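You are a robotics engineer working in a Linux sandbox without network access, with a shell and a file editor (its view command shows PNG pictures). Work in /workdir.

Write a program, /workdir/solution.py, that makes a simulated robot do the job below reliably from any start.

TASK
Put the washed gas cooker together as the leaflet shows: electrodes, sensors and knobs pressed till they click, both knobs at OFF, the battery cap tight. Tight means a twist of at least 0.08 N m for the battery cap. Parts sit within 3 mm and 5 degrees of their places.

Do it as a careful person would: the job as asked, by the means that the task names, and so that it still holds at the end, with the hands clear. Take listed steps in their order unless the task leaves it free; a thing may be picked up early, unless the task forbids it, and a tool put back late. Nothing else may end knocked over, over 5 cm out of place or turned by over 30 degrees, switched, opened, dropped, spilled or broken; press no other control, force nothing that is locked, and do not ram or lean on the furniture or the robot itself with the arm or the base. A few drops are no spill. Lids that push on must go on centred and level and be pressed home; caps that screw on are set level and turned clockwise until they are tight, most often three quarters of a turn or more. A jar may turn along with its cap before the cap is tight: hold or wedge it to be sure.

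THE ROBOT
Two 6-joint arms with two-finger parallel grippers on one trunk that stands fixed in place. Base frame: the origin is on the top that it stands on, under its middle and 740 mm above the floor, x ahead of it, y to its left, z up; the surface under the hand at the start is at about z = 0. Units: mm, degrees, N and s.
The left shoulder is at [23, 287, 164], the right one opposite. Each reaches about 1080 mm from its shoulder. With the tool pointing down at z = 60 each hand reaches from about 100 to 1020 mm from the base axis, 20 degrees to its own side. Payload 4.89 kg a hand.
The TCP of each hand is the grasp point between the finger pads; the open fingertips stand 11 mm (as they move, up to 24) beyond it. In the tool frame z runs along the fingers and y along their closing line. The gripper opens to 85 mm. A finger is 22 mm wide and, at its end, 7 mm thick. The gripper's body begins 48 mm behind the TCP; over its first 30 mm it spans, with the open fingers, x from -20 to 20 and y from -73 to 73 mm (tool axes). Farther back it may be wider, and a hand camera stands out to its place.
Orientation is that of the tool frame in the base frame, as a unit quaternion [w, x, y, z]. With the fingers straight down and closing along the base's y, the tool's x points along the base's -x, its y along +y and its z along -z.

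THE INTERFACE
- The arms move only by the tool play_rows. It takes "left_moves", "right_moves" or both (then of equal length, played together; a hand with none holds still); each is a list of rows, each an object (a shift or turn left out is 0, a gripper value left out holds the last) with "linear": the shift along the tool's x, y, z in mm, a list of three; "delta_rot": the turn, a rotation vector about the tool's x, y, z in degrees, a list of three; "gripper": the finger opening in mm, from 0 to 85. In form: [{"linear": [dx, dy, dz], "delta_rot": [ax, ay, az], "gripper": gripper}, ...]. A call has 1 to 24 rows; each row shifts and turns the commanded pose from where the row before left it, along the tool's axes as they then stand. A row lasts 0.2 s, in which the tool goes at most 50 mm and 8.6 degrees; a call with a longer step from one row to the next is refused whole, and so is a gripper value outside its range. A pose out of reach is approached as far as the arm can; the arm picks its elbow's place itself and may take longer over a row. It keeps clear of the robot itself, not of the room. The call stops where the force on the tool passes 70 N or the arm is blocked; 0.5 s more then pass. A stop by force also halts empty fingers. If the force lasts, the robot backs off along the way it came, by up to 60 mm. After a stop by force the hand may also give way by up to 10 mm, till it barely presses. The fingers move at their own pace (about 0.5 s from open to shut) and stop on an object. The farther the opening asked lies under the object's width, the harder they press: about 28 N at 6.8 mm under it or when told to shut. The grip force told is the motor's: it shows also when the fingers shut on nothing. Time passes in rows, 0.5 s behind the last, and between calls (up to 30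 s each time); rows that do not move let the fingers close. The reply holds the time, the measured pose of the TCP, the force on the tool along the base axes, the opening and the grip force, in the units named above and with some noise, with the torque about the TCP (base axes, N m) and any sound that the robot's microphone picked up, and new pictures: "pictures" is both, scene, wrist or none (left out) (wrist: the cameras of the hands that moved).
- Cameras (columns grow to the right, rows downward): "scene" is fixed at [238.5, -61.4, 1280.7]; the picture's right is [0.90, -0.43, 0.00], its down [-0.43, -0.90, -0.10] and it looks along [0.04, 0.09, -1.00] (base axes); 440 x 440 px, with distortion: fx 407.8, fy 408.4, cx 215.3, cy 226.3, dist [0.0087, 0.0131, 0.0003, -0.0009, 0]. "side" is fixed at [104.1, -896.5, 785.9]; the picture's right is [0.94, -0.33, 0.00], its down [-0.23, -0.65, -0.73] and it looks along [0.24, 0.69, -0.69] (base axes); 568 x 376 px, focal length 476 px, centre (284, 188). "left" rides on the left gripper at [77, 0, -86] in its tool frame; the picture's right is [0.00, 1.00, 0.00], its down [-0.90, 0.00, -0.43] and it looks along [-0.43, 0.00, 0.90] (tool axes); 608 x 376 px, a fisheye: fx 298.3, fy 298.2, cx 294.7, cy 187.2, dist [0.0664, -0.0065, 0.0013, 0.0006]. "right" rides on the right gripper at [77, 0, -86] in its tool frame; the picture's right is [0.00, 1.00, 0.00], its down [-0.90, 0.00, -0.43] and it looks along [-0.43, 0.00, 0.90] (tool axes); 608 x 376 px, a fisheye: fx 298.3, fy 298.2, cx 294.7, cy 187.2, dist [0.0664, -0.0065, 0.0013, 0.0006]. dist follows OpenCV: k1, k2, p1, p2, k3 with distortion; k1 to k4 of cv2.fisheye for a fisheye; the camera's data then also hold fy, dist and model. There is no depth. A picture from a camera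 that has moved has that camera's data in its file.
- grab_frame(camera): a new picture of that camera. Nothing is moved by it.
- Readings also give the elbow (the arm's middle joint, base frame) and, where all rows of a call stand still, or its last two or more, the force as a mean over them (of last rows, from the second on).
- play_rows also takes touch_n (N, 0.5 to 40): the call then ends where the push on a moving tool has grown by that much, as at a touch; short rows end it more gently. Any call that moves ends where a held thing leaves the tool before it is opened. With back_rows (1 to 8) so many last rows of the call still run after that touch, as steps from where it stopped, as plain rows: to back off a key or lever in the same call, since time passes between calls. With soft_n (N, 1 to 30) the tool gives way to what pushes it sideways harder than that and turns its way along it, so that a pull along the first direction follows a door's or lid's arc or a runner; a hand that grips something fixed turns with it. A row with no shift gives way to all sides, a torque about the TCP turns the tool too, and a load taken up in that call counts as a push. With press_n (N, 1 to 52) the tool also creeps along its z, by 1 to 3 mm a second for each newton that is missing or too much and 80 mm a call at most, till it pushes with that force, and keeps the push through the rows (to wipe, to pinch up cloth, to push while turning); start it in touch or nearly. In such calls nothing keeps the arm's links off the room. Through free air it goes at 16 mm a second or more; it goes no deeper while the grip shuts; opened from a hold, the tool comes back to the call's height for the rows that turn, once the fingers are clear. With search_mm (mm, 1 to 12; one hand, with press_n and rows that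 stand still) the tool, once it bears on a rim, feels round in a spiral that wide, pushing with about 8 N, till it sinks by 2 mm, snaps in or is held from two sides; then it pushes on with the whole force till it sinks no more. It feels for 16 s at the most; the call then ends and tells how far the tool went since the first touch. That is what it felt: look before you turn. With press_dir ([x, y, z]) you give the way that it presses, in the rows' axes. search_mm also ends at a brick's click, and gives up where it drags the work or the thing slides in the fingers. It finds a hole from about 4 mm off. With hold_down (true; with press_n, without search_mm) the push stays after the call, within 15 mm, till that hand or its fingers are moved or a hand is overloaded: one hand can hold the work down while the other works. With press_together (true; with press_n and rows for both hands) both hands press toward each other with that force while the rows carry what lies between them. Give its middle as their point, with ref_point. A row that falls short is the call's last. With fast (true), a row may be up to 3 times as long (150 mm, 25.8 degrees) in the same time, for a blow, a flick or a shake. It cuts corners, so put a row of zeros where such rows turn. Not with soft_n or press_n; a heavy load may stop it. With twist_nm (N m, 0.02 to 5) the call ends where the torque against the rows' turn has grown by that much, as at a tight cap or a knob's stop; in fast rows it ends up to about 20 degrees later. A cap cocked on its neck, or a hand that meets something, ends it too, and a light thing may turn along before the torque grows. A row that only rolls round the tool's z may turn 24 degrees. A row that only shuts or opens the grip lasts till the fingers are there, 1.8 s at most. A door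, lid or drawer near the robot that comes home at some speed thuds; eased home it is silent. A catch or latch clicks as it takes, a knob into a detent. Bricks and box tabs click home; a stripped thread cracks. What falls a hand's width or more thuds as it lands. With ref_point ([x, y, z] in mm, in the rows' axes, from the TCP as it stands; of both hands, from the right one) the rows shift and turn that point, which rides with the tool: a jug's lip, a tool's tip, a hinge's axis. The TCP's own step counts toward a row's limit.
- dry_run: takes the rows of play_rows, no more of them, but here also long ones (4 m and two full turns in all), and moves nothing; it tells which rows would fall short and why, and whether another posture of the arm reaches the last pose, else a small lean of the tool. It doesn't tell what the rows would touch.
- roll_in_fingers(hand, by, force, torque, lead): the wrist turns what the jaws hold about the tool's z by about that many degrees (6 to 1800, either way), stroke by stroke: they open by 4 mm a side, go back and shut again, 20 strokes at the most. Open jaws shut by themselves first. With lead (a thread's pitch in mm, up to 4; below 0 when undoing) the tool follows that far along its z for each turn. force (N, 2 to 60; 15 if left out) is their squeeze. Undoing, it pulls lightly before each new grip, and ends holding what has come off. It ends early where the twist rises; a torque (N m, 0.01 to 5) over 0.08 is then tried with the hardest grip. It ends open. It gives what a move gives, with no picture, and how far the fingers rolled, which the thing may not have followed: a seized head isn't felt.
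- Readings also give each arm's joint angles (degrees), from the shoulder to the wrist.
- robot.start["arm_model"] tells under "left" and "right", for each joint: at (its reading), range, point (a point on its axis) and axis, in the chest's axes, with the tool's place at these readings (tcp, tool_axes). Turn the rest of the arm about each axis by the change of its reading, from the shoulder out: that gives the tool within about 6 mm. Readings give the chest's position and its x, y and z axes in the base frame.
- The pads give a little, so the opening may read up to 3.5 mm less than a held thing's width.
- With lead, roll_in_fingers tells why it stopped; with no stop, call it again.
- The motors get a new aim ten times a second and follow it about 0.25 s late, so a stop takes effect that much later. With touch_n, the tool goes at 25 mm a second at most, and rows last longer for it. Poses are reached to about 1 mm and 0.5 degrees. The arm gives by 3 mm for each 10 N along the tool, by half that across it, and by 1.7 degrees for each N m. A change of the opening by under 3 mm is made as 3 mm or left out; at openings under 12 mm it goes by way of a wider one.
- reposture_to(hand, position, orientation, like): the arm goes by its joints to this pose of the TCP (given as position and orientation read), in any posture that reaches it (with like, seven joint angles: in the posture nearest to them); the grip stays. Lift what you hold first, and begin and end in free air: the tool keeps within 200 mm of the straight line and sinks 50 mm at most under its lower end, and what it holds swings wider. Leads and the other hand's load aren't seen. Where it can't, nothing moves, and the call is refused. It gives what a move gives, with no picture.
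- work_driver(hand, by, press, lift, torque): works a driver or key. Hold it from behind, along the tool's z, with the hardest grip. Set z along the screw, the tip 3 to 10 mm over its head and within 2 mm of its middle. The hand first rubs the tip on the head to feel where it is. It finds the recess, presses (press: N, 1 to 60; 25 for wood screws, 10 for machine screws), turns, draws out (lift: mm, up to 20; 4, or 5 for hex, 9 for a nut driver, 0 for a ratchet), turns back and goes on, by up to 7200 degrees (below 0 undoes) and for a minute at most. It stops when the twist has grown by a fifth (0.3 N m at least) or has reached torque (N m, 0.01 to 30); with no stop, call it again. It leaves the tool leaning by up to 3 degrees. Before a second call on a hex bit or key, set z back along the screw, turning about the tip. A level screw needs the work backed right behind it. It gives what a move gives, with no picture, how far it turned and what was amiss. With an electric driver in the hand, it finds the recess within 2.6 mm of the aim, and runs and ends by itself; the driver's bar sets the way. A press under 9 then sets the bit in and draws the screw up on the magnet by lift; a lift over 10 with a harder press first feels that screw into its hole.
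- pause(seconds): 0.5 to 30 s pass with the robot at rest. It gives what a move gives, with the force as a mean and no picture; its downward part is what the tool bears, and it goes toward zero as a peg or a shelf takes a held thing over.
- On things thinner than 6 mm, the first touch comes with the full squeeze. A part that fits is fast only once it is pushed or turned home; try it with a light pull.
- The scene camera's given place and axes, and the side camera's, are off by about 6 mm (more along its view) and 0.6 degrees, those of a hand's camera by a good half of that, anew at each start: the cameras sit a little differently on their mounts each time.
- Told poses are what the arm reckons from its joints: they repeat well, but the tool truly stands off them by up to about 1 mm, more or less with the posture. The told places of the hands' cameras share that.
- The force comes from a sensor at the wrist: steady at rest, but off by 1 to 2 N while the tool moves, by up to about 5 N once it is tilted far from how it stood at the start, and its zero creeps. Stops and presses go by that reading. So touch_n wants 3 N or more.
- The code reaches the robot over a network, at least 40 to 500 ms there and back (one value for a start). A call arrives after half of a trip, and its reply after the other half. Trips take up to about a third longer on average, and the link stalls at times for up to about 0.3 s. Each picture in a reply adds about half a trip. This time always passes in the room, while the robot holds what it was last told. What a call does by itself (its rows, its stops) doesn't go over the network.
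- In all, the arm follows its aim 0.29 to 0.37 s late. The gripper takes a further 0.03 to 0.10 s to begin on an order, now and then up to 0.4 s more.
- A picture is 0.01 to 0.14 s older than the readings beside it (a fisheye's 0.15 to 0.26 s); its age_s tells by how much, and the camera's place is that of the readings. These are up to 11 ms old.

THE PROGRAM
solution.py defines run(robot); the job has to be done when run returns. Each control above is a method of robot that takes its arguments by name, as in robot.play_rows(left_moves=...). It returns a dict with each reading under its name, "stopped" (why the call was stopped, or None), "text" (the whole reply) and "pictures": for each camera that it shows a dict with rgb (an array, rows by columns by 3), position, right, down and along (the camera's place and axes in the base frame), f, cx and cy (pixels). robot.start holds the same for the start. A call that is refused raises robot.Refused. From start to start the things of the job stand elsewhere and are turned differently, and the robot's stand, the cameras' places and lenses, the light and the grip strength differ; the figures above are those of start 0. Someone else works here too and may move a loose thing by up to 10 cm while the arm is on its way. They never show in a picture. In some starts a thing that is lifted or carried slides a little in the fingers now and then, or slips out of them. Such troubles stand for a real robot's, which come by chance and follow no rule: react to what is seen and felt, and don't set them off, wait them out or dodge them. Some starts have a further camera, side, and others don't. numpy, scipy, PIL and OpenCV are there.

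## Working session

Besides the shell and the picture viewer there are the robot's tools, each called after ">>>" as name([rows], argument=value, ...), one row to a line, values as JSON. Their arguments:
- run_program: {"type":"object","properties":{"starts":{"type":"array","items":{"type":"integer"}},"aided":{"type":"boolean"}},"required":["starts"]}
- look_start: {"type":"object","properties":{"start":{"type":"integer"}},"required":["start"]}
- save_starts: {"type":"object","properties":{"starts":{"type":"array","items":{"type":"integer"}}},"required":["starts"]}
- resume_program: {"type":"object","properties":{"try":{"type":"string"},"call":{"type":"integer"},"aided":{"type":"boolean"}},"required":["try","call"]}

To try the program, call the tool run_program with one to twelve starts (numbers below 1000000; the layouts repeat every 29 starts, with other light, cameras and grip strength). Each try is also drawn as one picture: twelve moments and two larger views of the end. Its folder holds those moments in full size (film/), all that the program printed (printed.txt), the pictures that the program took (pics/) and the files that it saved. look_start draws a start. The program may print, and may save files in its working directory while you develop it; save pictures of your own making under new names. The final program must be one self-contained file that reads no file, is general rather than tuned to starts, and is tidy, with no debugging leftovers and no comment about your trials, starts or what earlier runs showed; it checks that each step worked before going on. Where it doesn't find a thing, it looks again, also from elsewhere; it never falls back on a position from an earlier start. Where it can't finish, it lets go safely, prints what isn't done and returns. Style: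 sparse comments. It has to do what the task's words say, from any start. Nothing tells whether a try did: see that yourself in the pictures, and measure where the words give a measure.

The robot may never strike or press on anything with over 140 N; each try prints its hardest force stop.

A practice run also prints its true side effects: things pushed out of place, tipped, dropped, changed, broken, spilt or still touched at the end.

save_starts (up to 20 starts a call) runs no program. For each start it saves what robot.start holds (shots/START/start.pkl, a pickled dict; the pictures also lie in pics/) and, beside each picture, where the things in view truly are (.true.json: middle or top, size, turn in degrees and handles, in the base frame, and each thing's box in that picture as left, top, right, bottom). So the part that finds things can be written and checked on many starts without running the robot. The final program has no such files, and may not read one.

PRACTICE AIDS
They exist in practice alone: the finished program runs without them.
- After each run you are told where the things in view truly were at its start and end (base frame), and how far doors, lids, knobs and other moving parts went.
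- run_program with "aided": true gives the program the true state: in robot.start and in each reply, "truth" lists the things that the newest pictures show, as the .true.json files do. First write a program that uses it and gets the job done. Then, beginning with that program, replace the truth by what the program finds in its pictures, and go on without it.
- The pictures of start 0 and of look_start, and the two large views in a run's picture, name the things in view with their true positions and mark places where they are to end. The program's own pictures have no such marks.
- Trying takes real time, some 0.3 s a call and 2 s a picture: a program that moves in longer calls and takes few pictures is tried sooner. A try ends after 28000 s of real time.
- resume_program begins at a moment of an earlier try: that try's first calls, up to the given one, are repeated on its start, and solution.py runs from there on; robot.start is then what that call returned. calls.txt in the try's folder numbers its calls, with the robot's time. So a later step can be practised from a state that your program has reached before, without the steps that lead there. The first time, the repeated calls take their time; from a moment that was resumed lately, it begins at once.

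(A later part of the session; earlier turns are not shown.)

```bash
cd /workdir && cat final.sh && cat src/j_job.py
```

```text
#!/bin/bash
cd /workdir; cat src/*.py | grep -v '#D$' > solution.py; python3 -m py_compile solution.py


# ---------------------------------------------------------------- the job

class Job:
    def __init__(self, robot):
        self.bench = Bench(robot)
        self.scout, self.planner = Tracker(self.bench), Planner(self.bench)
        self.plan, self.balked = None, False

    def assemble(self):
        self.scout.get_bearings()
        for _ in range(40):
            if not self.bench.empty_seats:
                for burner in BURNERS:
                    self.inspect(burner)
            if not self.bench.empty_seats:
                return
            self.fill(self.bench.empty_seats[0])
            for _ in range(2):
                if any(hand.popped for hand in self.bench.hands):
                    self.check_catches()
        raise Trouble('a part does not stay in its seat')

    def unseat(self, seat):
        thing, seat.thing = seat.thing, None
        thing.seated = thing.fast = thing.pushed = False
        self.scout.hunt(thing, keep=True)

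    def check_catches(self):
        """A pop tells that a part has been knocked out of its catch. Each is pushed home again, or else sought."""
        for hand in self.bench.hands:
            hand.popped = False
        for seat in self.bench.seats:
            if seat.thing and seat.kind.clicks:
                if self.scout.bears_out(self.scout.look_round(seat.thing.middle), seat.thing, 0.35):
                    with suppress(Trouble):
                        self.push_home(seat.thing)
                else:
                    self.unseat(seat)

    def inspect(self, burner):
        """Looks a finished burner over; a part that has been knocked out of its seat since is sought again."""
        bench = self.bench
        views = self.scout.look_round(apply(bench.cooker, burner.centre))
        seats = {seat.kind: seat for seat in bench.seats if norm((seat.pose[:3, 3] - burner.centre)[:2]) < 1}
        for stack in [PAN_SUPPORT], [burner.spill_ring], [burner.cap, burner.flame_ring, burner.head]:
            for kind in stack if views else ():
                if self.scout.bears_out(views, seats[kind].thing, 0.2):
                    break
                self.unseat(seats[kind])

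    def fill(self, seat):
        self.planner.margin = Planner.MARGIN
        for _ in range(24):
            self.bench.robot.mark(self, seat, _)  #D
            try:
                self.recover()
                if self.confirm(seat):
                    return
                self.plan = self.choose(seat)
                if self.look_closely():
                    self.take()
                    self.put(seat) if self.plan.direct else self.set_down()
            except Exception as trouble:
                if isinstance(trouble, _TimeUp): raise  #D
                if not isinstance(trouble, Trouble): _bi.print('EXC', _tb.format_exc()[-700:])  #D
                print(f'{seat.kind.name}: {trouble}')
            if self.scout.fruitless >= 3:
                break
        raise Trouble(f'the {seat.kind.name} could not be fitted')

    def confirm(self, seat):
        """Whether a part sits in the seat as it should; one that has not clicked yet is pushed home first."""
        goal = self.bench.cooker @ seat.pose
        for thing in self.bench.loose:
            if thing.kind is seat.kind and thing.sits_at(goal):
                if thing.kind.clicks and not thing.fast and not thing.pushed:
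                    self.push_home(thing)
                if thing.fast or not (thing.kind.clicks or thing.kind is BATTERY_CAP):
                    thing.pose, thing.seated, seat.thing = goal, True, thing
                    return True
        return False

    def leave(self):
        """Puts down what the hands hold and takes them out of the way."""
        with suppress(Trouble, self.bench.robot.Refused):
            self.recover()
        for hand in self.bench.hands if self.bench.cooker is not None else ():
            with suppress(Trouble, self.bench.robot.Refused):
                self.bench.park(hand)

    def choose(self, seat):
        """Plans for the handiest part of the seat's kind; one that has strayed onto the cooker comes first."""
        bench, planner = self.bench, self.planner
        goal = bench.cooker @ seat.pose
        things = [thing for thing in bench.loose if thing.kind is seat.kind]
        if not things:
            self.scout.search_everywhere(seat.kind)
            raise Trouble('it had to be sought')
        things = [thing for thing in things if bench.over_cooker(thing.middle)] or things
        right_way_up = [thing for thing in things if not thing.overturned]
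        plans = list(filter(None, (planner.direct(thing, goal) for thing in right_way_up if not thing.perched)))
        if all(plan.cost > 36 for plan in plans):
            plans += filter(None, (planner.by_way_of_table(thing, goal) for thing in right_way_up))
        for way in planner.turning_over, planner.clearing:
            plans = plans or list(filter(None, map(way, things)))
        if not plans:
            planner.margin = max(planner.margin - 0.7, -1.5)  # the fingers feel their way down, so they may graze
            self.scout.seek_again(things[0], mistaken=things[0].score < 0.55)
            raise Trouble('there is no room to grip it')
        plan = min(plans, key=lambda plan: plan.cost + 12 * (not plan.direct)).adopt()
        print('  plan', 'direct' if plan.direct else 'shift', plan.hand.side, np.round(plan.thing.middle), 'tilt', round(tilt_of(plan.thing.pose)), round(plan.hold.cost, 1), round(plan.hold.width), plan.hold.back, np.round(rotvec_of(plan.start @ plan.hold.pose)), round(plan.cost, 1), np.round(plan.end[:3, 3]), round(tilt_of(plan.end)))  #D
        return plan

    def recover(self):
        """Empties the hands after a step that failed."""
        for hand in self.bench.hands:
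            thing = hand.held
            if thing and hand.lost:
                thing.pose = hand.wake @ hand.in_hand
                hand.carry(None)
                print('  LOST at', np.round(thing.middle))  #D
                if hand.width > 1.5:
                    hand.grip(hand.width + 8)
                hand.straight(shift(z=np.clip(150 - hand.aim[2, 3], 1, 40)) @ hand.aim)
                self.scout.hunt(thing)
            elif thing:
                self.plan.end = self.planner.somewhere(self.plan)
                self.set_down()

    # ------------------------------------------------------------ taking a part

    def look_closely(self):
        """Measures where the part is and leaves the open hand before it; tells whether the plan still holds."""
        thing, hand, hold = self.plan.thing, self.plan.hand, self.plan.hold
        kind, back = thing.kind, hold.pose @ shift(z=-hold.back)
        self.bench.park(hand.other)
        view = thing.lying and self.scout.look_down_on(hand, thing.middle, thing.pose @ back)
        view = view or self.bench.travel(hand, thing.pose @ back, hold.opening, look=True)
        view = view if self.bench.over_cooker(thing.middle, 20) else self.scout.of_table(view)
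        if thing.lying:
            T, met = self.scout.spot(thing, view)
        else:
            T, met, _ = refine([view], thing.edges, thing.pose, (3, 3, 0, 0, 0, 10 * (kind is PAN_SUPPORT)),
                               (8, 5, 3, 2, 1.5, 1.5))
        if kind is KNOB and self.plan.direct:
            T, seen = line_up_knob(view, T)
            print('  line', round(seen, 2))  #D
            met *= seen > 0.4
        print('  look', np.round(T[:3, 3], 1), np.round(gap(T, thing.pose), 1), met and round(met, 2), np.round(judge.last[0], 2) if thing.lying else '', thing.doubted)  #D
        if (met or 0) > (0.3 if thing.lying else 0.4):
            thing.pose = T
        elif not thing.doubted:
            self.scout.seek_again(thing)
            for other in self.bench.loose:
                other.doubted |= other.kind is kind and norm(other.middle - thing.middle) < 4
            return False
        if gap(thing.pose, self.plan.start)[1] > 15 or np.isinf(self.planner.ease(hand, thing, hold, [thing.pose])[0]):
            return False
        if thing.lying:
            self.bench.travel(hand, thing.pose @ back, hold.opening)
        return True

    def take(self):
        thing, hand, hold = self.plan.thing, self.plan.hand, self.plan.hold
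        G = thing.pose @ hold.pose
        self.reach_down(G)
        gripped = hand.shut_on(hold.width)
        print('  shut', np.round((inverse(G) @ hand.pose)[:3, 3], 1), hand.force, hand.width)  #D
        hand.carry(thing, shift(*-(inverse(G) @ hand.pose)[:3, 3] * [1, 0, 1]) @ inverse(hold.carrying.pose))
        if hand.lost or not gripped:
            self.let_go()
            self.scout.seek_again(thing, mistaken=True)
            raise Trouble('it is not in the hand')
        hanging, resting = (apply(T, thing.kind.corners())[:, 2].min() for T in (hand.pose @ hand.in_hand, thing.pose))
        thing.fast = self.holds_fast(50 + max(resting - hanging - 15, 0))
        if thing.fast and thing.kind is BATTERY_CAP:
            thing.fast = False
            self.unscrew(1800)
        if thing.fast or hand.declined:
            hand.play(line(hand.aim, G, 3), touch_n=4)
            self.let_go()
            raise Trouble('it holds fast where it is' if thing.fast else 'the arm cannot lift it from there')

    def holds_fast(self, rise):
        """Lifts the gripped part gently; tells whether it would not come."""
        hand = self.plan.hand
        start = hand.aim
        for _ in range(2):
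            reply = hand.straight(way_up(start, rise), 5, touch_n=10)
            print('  lifted', hand.force, hand.width, round(hand.pose[2, 3] - start[2, 3]))  #D
            hand.check_grip()
            if hand.declined or not reply['stopped']:
                return False
        return True

    def reach_down(self, G):
        thing, hand, hold = self.plan.thing, self.plan.hand, self.plan.hold
        if thing.lying:
            hand.straight(shift(z=14) @ G, 12)
            hand.play(line(hand.aim, shift(z=-1 if thing.perched else -4) @ G, 1.2), touch_n=3)
        else:
            hand.straight(G @ shift(z=-min(thing.kind.shape.height + 8, 30, hold.back)))
            hand.play(line(hand.aim, G, 5), touch_n=5)
        print('  at', np.round((inverse(G) @ hand.pose)[:3, 3], 1), hand.force)  #D
        if gap(G, hand.pose)[0] > 4.5:
            hand.straight(G @ shift(z=-hold.back))
            self.scout.seek_again(thing, mistaken=True)
            raise Trouble('the fingers met something')
        growth = fingertip(hold.width) - fingertip(hold.opening)
        if thing.lying and growth > 0.8:
            hand.play([hand.aim @ shift(z=-growth)])

    def let_go(self, **options):
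        hand, hold = self.plan.hand, self.plan.hold
        hand.carry(None)
        hand.grip(hold.carrying.opening)
        return hand.straight(hand.aim @ shift(z=-hold.back), **options)

    def check_hold(self, view):
        """Measures how the part sits in the fingers: it may have slid down in them."""
        hand, kind = self.plan.hand, self.plan.thing.kind
        hand.check_grip()
        T = hand.pose @ hand.in_hand
        if isinstance(kind, SpillRing):
            return self.check_hang(view)
        firm, met, _ = refine([view], kind.edges, T, (1.5, 0.5, 0.5, 0, 0, 0) if kind in PINS else (
            0.8, 0.8, 0.5, 0, 0, 2 * (kind is PAN_SUPPORT)))
        slid, met_slid = max((refine([view], kind.edges, shift(z=-drop) @ T, (0.5, 0.5, 1.5, 0, 0, 0))[:2]
                              for drop in (3, 6)), key=lambda found: found[1])
        print('  in hand', np.round((inverse(T) @ firm)[:3, 3], 1), round(met, 2), 'slid', np.round((inverse(T) @ slid)[:3, 3], 1), round(met_slid, 2), hand.width)  #D
        if met_slid > met + 0.15 and slid[2, 3] < T[2, 3] - 1.5:
            firm, met = slid, met_slid
        T = firm if met > 0.4 else T
        if kind is KNOB:
            turned, seen = line_up_knob(view, T)
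            print('  line in hand', round(gap(T, turned)[1], 1), round(seen, 2))  #D
            T = turned if seen > 0.6 and gap(T, turned)[1] < 25 else T
        hand.in_hand = inverse(hand.pose) @ T

    def check_hang(self, view):
        """A spill ring may droop; it swings level again when it is set down."""
        hand, kind = self.plan.hand, self.plan.thing.kind
        pivot = shift(z=fingertip(5) - 5)

        def pose_of(x):
            return hand.pose @ pivot @ frame(x[:3], x[3:]) @ inverse(pivot) @ hand.in_hand

        x, met, _ = max((fit([view], kind.edges, pose_of, (0, 0, slid, droop, 0, 0), (1, 0.4, 2, 6, 4, 3))
                         for slid in (0, 4) for droop in (-5, 0, 5)), key=lambda found: found[1])
        print('  hang', np.round(x, 1), round(met, 2), hand.width)  #D
        if met > 0.45:
            hand.in_hand = shift(*x[:3]) @ hand.in_hand

    def set_down(self):
        hand, thing = self.plan.hand, self.plan.thing
        P = self.plan.end @ inverse(hand.in_hand)
        self.bench.travel(hand, shift(z=45) @ P)
        if not hand.lost:
            hand.straight(shift(z=thing.kind.shape.radius * thing.lying + 10) @ P, 12)
            hand.play(line(hand.aim, shift(z=-3) @ P, 1.5), touch_n=3)
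        print('  set down', np.round((hand.pose - P)[:3, 3], 1), hand.force, hand.width)  #D
        hand.check_grip()
        was_askew = thing.perched and not thing.lying
        thing.pose, thing.doubted = self.plan.end, False
        self.let_go()
        if was_askew or thing.perched:
            self.scout.hunt(thing)

    # ------------------------------------------------------------ fitting a part

    def local_cooker(self, hand, view):
        """The cooker's pose as this hand sees it from here; it may have shifted under a push."""
        bench = self.bench
        view = bench.uncovered(view, hand, bench.cooker)
        C, met, _ = refine([view], cooker_edges, bench.cooker, (1, 1, 0.5, 0.05, 0.05, 0.2), (3, 2, 1.5, 1.5))
        print('  cooker', np.round((C - bench.cooker)[:3, 3], 1), np.round(rotvec_of(inverse(bench.cooker) @ C), 2), round(met, 2), round(_, 2))  #D
        if met < 0.5:
            wide, better, _ = refine([view], cooker_edges, bench.cooker, (5, 5, 0, 0, 0, 2), (12, 8, 5, 3, 2, 1.5, 1.5))
            C, met = (wide, better) if better > met + 0.15 else (C, met)
        if met < 0.3:
            stance = inverse(bench.cooker) @ hand.aim
            self.scout.calibrate(hand)
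            bench.travel(hand, bench.cooker @ stance)
            return bench.cooker
        if gap(C, bench.cooker)[0] > 2.5:
            bench.move_cooker(upright(*C[:2, 3], bench.cooker[2, 3], heading_of(C[:3, 0])))
            print('  COOKER MOVED')  #D
        return C

    def put(self, seat):
        bench, hand, kind, thing = self.bench, self.plan.hand, seat.kind, self.plan.thing
        place = inverse(bench.cooker) @ self.plan.end
        for _ in range(3):
            above = shift(z=kind.entry + 22) @ bench.cooker @ place
            view = bench.travel(hand, above @ inverse(hand.in_hand), look=True)
            self.check_hold(view)
            C = self.local_cooker(hand, view)
            if self.lower(C @ place):
                break
            hand.straight(shift(z=kind.entry + 15) @ hand.aim, 6)
        else:
            raise Trouble('it does not go home')
        thing.fast, thing.pushed = hand.clicked or kind is BATTERY_CAP, False
        if kind is KNOB:
            self.turn_to_off(C @ place)
        thing.pose = bench.cooker @ place
        view = hand.view(self.let_go(rest=2, pictures='wrist'))
        C = self.local_cooker(hand, view)
        T, met, _ = refine([view], kind.edges, C @ place, (1, 1, 1, 0, 0, 3 * (kind is PAN_SUPPORT)))
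        _, met_askew, _ = refine([view], kind.edges, C @ place, (2, 2, 2, 6, 6, 0))
        D = inverse(C @ place) @ (line_up_knob(view, T)[0] if kind is KNOB else T)  #D
        print('  seated', np.round(D[:3, 3], 1), np.round(rotvec_of(D), 1), round(met, 2), round(met_askew, 2))  #D
        looks_right = met > max(0.6 if kind is PAN_SUPPORT else 0.45, met_askew - 0.18)
        sure = thing.fast or kind is BATTERY  # the battery can go that deep nowhere else
        if not sure and (self.balked or not looks_right or not Thing(kind, T).sits_at(C @ place)):
            self.scout.hunt(thing, keep=True)

    def lower(self, goal):
        """Lowers the held part into its seat and presses it; tells whether it is in."""
        hand, kind = self.plan.hand, self.plan.thing.kind

        def short():
            hand.check_grip()
            return (hand.pose @ hand.in_hand)[2, 3] - goal[2, 3]

        def say(what): print('  ' + what, np.round((hand.pose @ hand.in_hand - goal)[:3, 3], 1), hand.force, hand.width, hand.clicked)  #D
        P = goal @ inverse(hand.in_hand)
        hand.exactly(shift(z=kind.entry + 4) @ P, step=10)
        hand.clicked = self.balked = False
        hand.play(line(hand.aim, shift(z=-4) @ P, 2 if kind.entry < 20 else 4), touch_n=4)
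        say('down')  #D
        if short() > 3 and kind in PINS:
            hand.press(kind.push, search_mm=4)
        else:
            hand.press(kind.push)
        say('pressed')  #D
        allowed = 8.5 if kind is BATTERY_CAP else 3 + self.plan.hold.drop
        if kind.clicks and hand.clicked:
            return True
        if kind in PINS:
            return short() < 5.5 and self.seen_at(goal)
        self.balked = short() > allowed
        if self.balked:
            self.check_hold(hand.view())
        if short() > allowed:
            hand.press(max(kind.push, 9), search_mm=3)
            say('searched')  #D
        return short() < allowed and (kind is not BATTERY_CAP or self.screw())

    def turn_to_off(self, goal):
        """Turns a knob that has gone on a little askew until its line points at OFF."""
        hand = self.plan.hand
        for _ in range(2):
            T, seen = line_up_knob(hand.view(), goal)
            error = heading_of((inverse(goal) @ T)[:3, 0])
            print('  off by', round(error, 1), round(seen, 2))  #D
            if seen < 0.7 or not 2.8 < abs(error) < 30:
                return
            hand.play(line(hand.aim, goal @ turn(Z, -error) @ inverse(goal) @ hand.aim, 2, 2), twist_nm=0.4)

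    def seen_at(self, goal):
        """A pin may slide up in the fingers beside its hole, so the hand's height alone does not tell."""
        hand, kind = self.plan.hand, self.plan.thing.kind
        T, met, _ = refine([hand.view()], kind.edges, shift(z=1) @ goal, (1, 1, 1, 2, 2, 0))
        print('  seen at', np.round((T - goal)[:3, 3], 1), round(met, 2))  #D
        return met > 0.35 and Thing(kind, T).sits_at(goal)

    def push_home(self, thing):
        """Presses on a part's top with the end of one of the shut fingers until it clicks."""
        thing.pushed = True
        top = shift(z=thing.kind.shape.height)
        holds = [Hold(top @ facing(0, lean) @ shift(y=3.5 * (thing.kind in PINS), z=-fingertip(0)), 0, 0, abs(lean))
                 for lean in (0, 8, -8)]
        for plan in self.planner.picks(thing, holds, 1):
            hand = plan.hand
            self.bench.park(hand.other)
            view = self.bench.travel(hand, shift(z=30) @ plan.start @ plan.hold.pose, 0, look=True)
            place = inverse(self.bench.cooker) @ plan.start @ plan.hold.pose
            P = self.local_cooker(hand, view) @ place
            hand.exactly(shift(z=8) @ P, step=10)
            hand.clicked = False
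            hand.play(line(hand.aim, shift(z=-4) @ P, 1.5), touch_n=4)
            print('  on top', np.round((hand.pose - P)[:3, 3], 1), hand.force)  #D
            if not hand.clicked:
                hand.press(33)
                print('  pushed', np.round((hand.pose - P)[:3, 3], 1), hand.force, hand.clicked)  #D
            thing.fast |= hand.clicked
            eased = shift(*1.4 * (hand.pose - P)[:2, 3], 4) @ hand.aim  # else a finger that slid off drags the pin up
            hand.play([eased] + line(eased, shift(z=40) @ eased, 6))

    def screw(self):
        """Turns the cap until it is tight; one that jams early sits askew, and is undone again."""
        hand, turned = self.plan.hand, 0
        for _ in range(6):
            reply = hand.roll(by=720, torque=0.18, lead=1.5)
            print('  rolled', np.round(hand.pose[2, 3], 1), reply.get('fingers rolled'), reply['stopped'])  #D
            hand.check_grip()
            turned += abs(reply['fingers rolled'])
            if reply['stopped'] and abs(reply['fingers rolled']) < 15:
                if turned > 270 and 'twist' in reply['stopped']:
                    return True
                break
        self.unscrew(turned + 360)
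        return False

    def unscrew(self, angle):
        hand = self.plan.hand
        hand.roll(by=-min(angle, 1800), torque=0.6, lead=-1.5)
        hand.grip(0)
        hand.check_grip()


def run(robot):
    robot = Spy(robot)  #D
    job = Job(robot)
    robot.attach(job)  #D
    try:
        job.assemble()
    except Exception as trouble:
        left = [seat.kind.name for seat in job.bench.empty_seats]
        print(f'Stopped, as {trouble}. Not fitted: {", ".join(left)}.')
    job.leave()
    robot.finish(job)  #D
```

```bash
cd /workdir && cp -r src old/src_v10 && for d in runs/028_*; do echo "$d snaps=$(grep -c snap $d/calls.txt 2>/dev/null) $(ls $d | tr '\n' ' ')"; done; ./final.sh; wc -l solution.py; grep -n '#' solution.py | head -80; grep -n "open(\|print(" solution.py
```

```text
runs/028_start212 snaps=0 calls.txt debug.txt film film.png hunts.pkl log.pkl pics printed.txt solution.py states.pkl 
runs/028_start213 snaps=0 calls.txt debug.txt film film.png hunts.pkl log.pkl pics printed.txt solution.py states.pkl 
runs/028_start214 snaps=0 calls.txt debug.txt film film.png hunts.pkl log.pkl pics printed.txt solution.py states.pkl 
runs/028_start215 snaps=0 calls.txt debug.txt film film.png hunts.pkl log.pkl pics printed.txt solution.py states.pkl 
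runs/028_start216 snaps=0 calls.txt debug.txt film film.png hunts.pkl log.pkl pics printed.txt solution.py states.pkl 
runs/028_start217 snaps=0 calls.txt debug.txt film film.png hunts.pkl log.pkl pics printed.txt solution.py states.pkl 
runs/028_start218 snaps=0 calls.txt debug.txt film film.png hunts.pkl log.pkl pics printed.txt solution.py states.pkl 
runs/028_start219 snaps=0 calls.txt debug.txt film film.png hunts.pkl log.pkl pics printed.txt solution.py states.pkl 
runs/028_start220 snaps=0 calls.txt debug.txt film film.png hunts.pkl log.pkl pics printed.txt solution.py states.pkl 
runs/028_start221 snaps=0 calls.txt debug.txt film film.png hunts.pkl log.pkl pics printed.txt solution.py states.pkl 
runs/028_start222 snaps=0 calls.txt debug.txt film film.png hunts.pkl log.pkl pics printed.txt solution.py states.pkl 
runs/028_start223 snaps=0 calls.txt debug.txt film film.png hunts.pkl log.pkl pics printed.txt solution.py states.pkl 
2525 solution.py
19:# ---------------------------------------------------------------- frames
96:# ---------------------------------------------------------------- the arms and the room round them
98:# The scene camera's mast: a pole on a bracket, as balls (x, y, z, radius), and its round foot as a post.
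137:        self.barred = np.full((1, 6), 1e3)  # postures that the robot has declined to take
255:    links[:, :4, 2] += 90  # nothing on the table reaches up to a shoulder
315:# ---------------------------------------------------------------- pictures
397:# ---------------------------------------------------------------- fitting shapes to the edges in pictures
523:# ---------------------------------------------------------------- the cooker and its parts
524:# The cooker's frame lies in the middle of its plate, x to the rear, y to the left.
890:# Redness, yellowness and lightness against the table's wood: the usual values and their spread.
1018:# ---------------------------------------------------------------- finding things
1231:# ---------------------------------------------------------------- driving a hand
1323:                    self.note(self.robot.pause(seconds=0.7))  # lets the empty fingers shut
1392:        view.told[:3, 3] = view.tool[:3, 3] + view.told[:3, :3] @ self.lever  # so that camera and fingers agree
1400:# ---------------------------------------------------------------- the table and getting about on it
1531:# ---------------------------------------------------------------- looking round
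1711:            view.wood = self.wood_in(view)  # a pin on another part has no wood round it to compare its colour with
1743:# ---------------------------------------------------------------- parts that have gone astray
1876:        wide = size > 40  # such a part may hang over the cooker's edge
1968:# ---------------------------------------------------------------- choosing a grip
2012:            dip = 50 * (thing.kind.clicks and tilt_of(poses[0]) < 20)  # the forearm sinks when a leaning hand presses
2133:# ---------------------------------------------------------------- the job
2236:            planner.margin = max(planner.margin - 0.7, -1.5)  # the fingers feel their way down, so they may graze
2257:    # ------------------------------------------------------------ taking a part
2387:    # ------------------------------------------------------------ fitting a part
2428:        sure = thing.fast or kind is BATTERY  # the battery can go that deep nowhere else
2494:            eased = shift(*1.4 * (hand.pose - P)[:2, 3], 4) @ hand.aim  # else a finger that slid off drags the pin up
2195:                print(f'{seat.kind.name}: {trouble}')
2524:        print(f'Stopped, as {trouble}. Not fitted: {", ".join(left)}.')
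```

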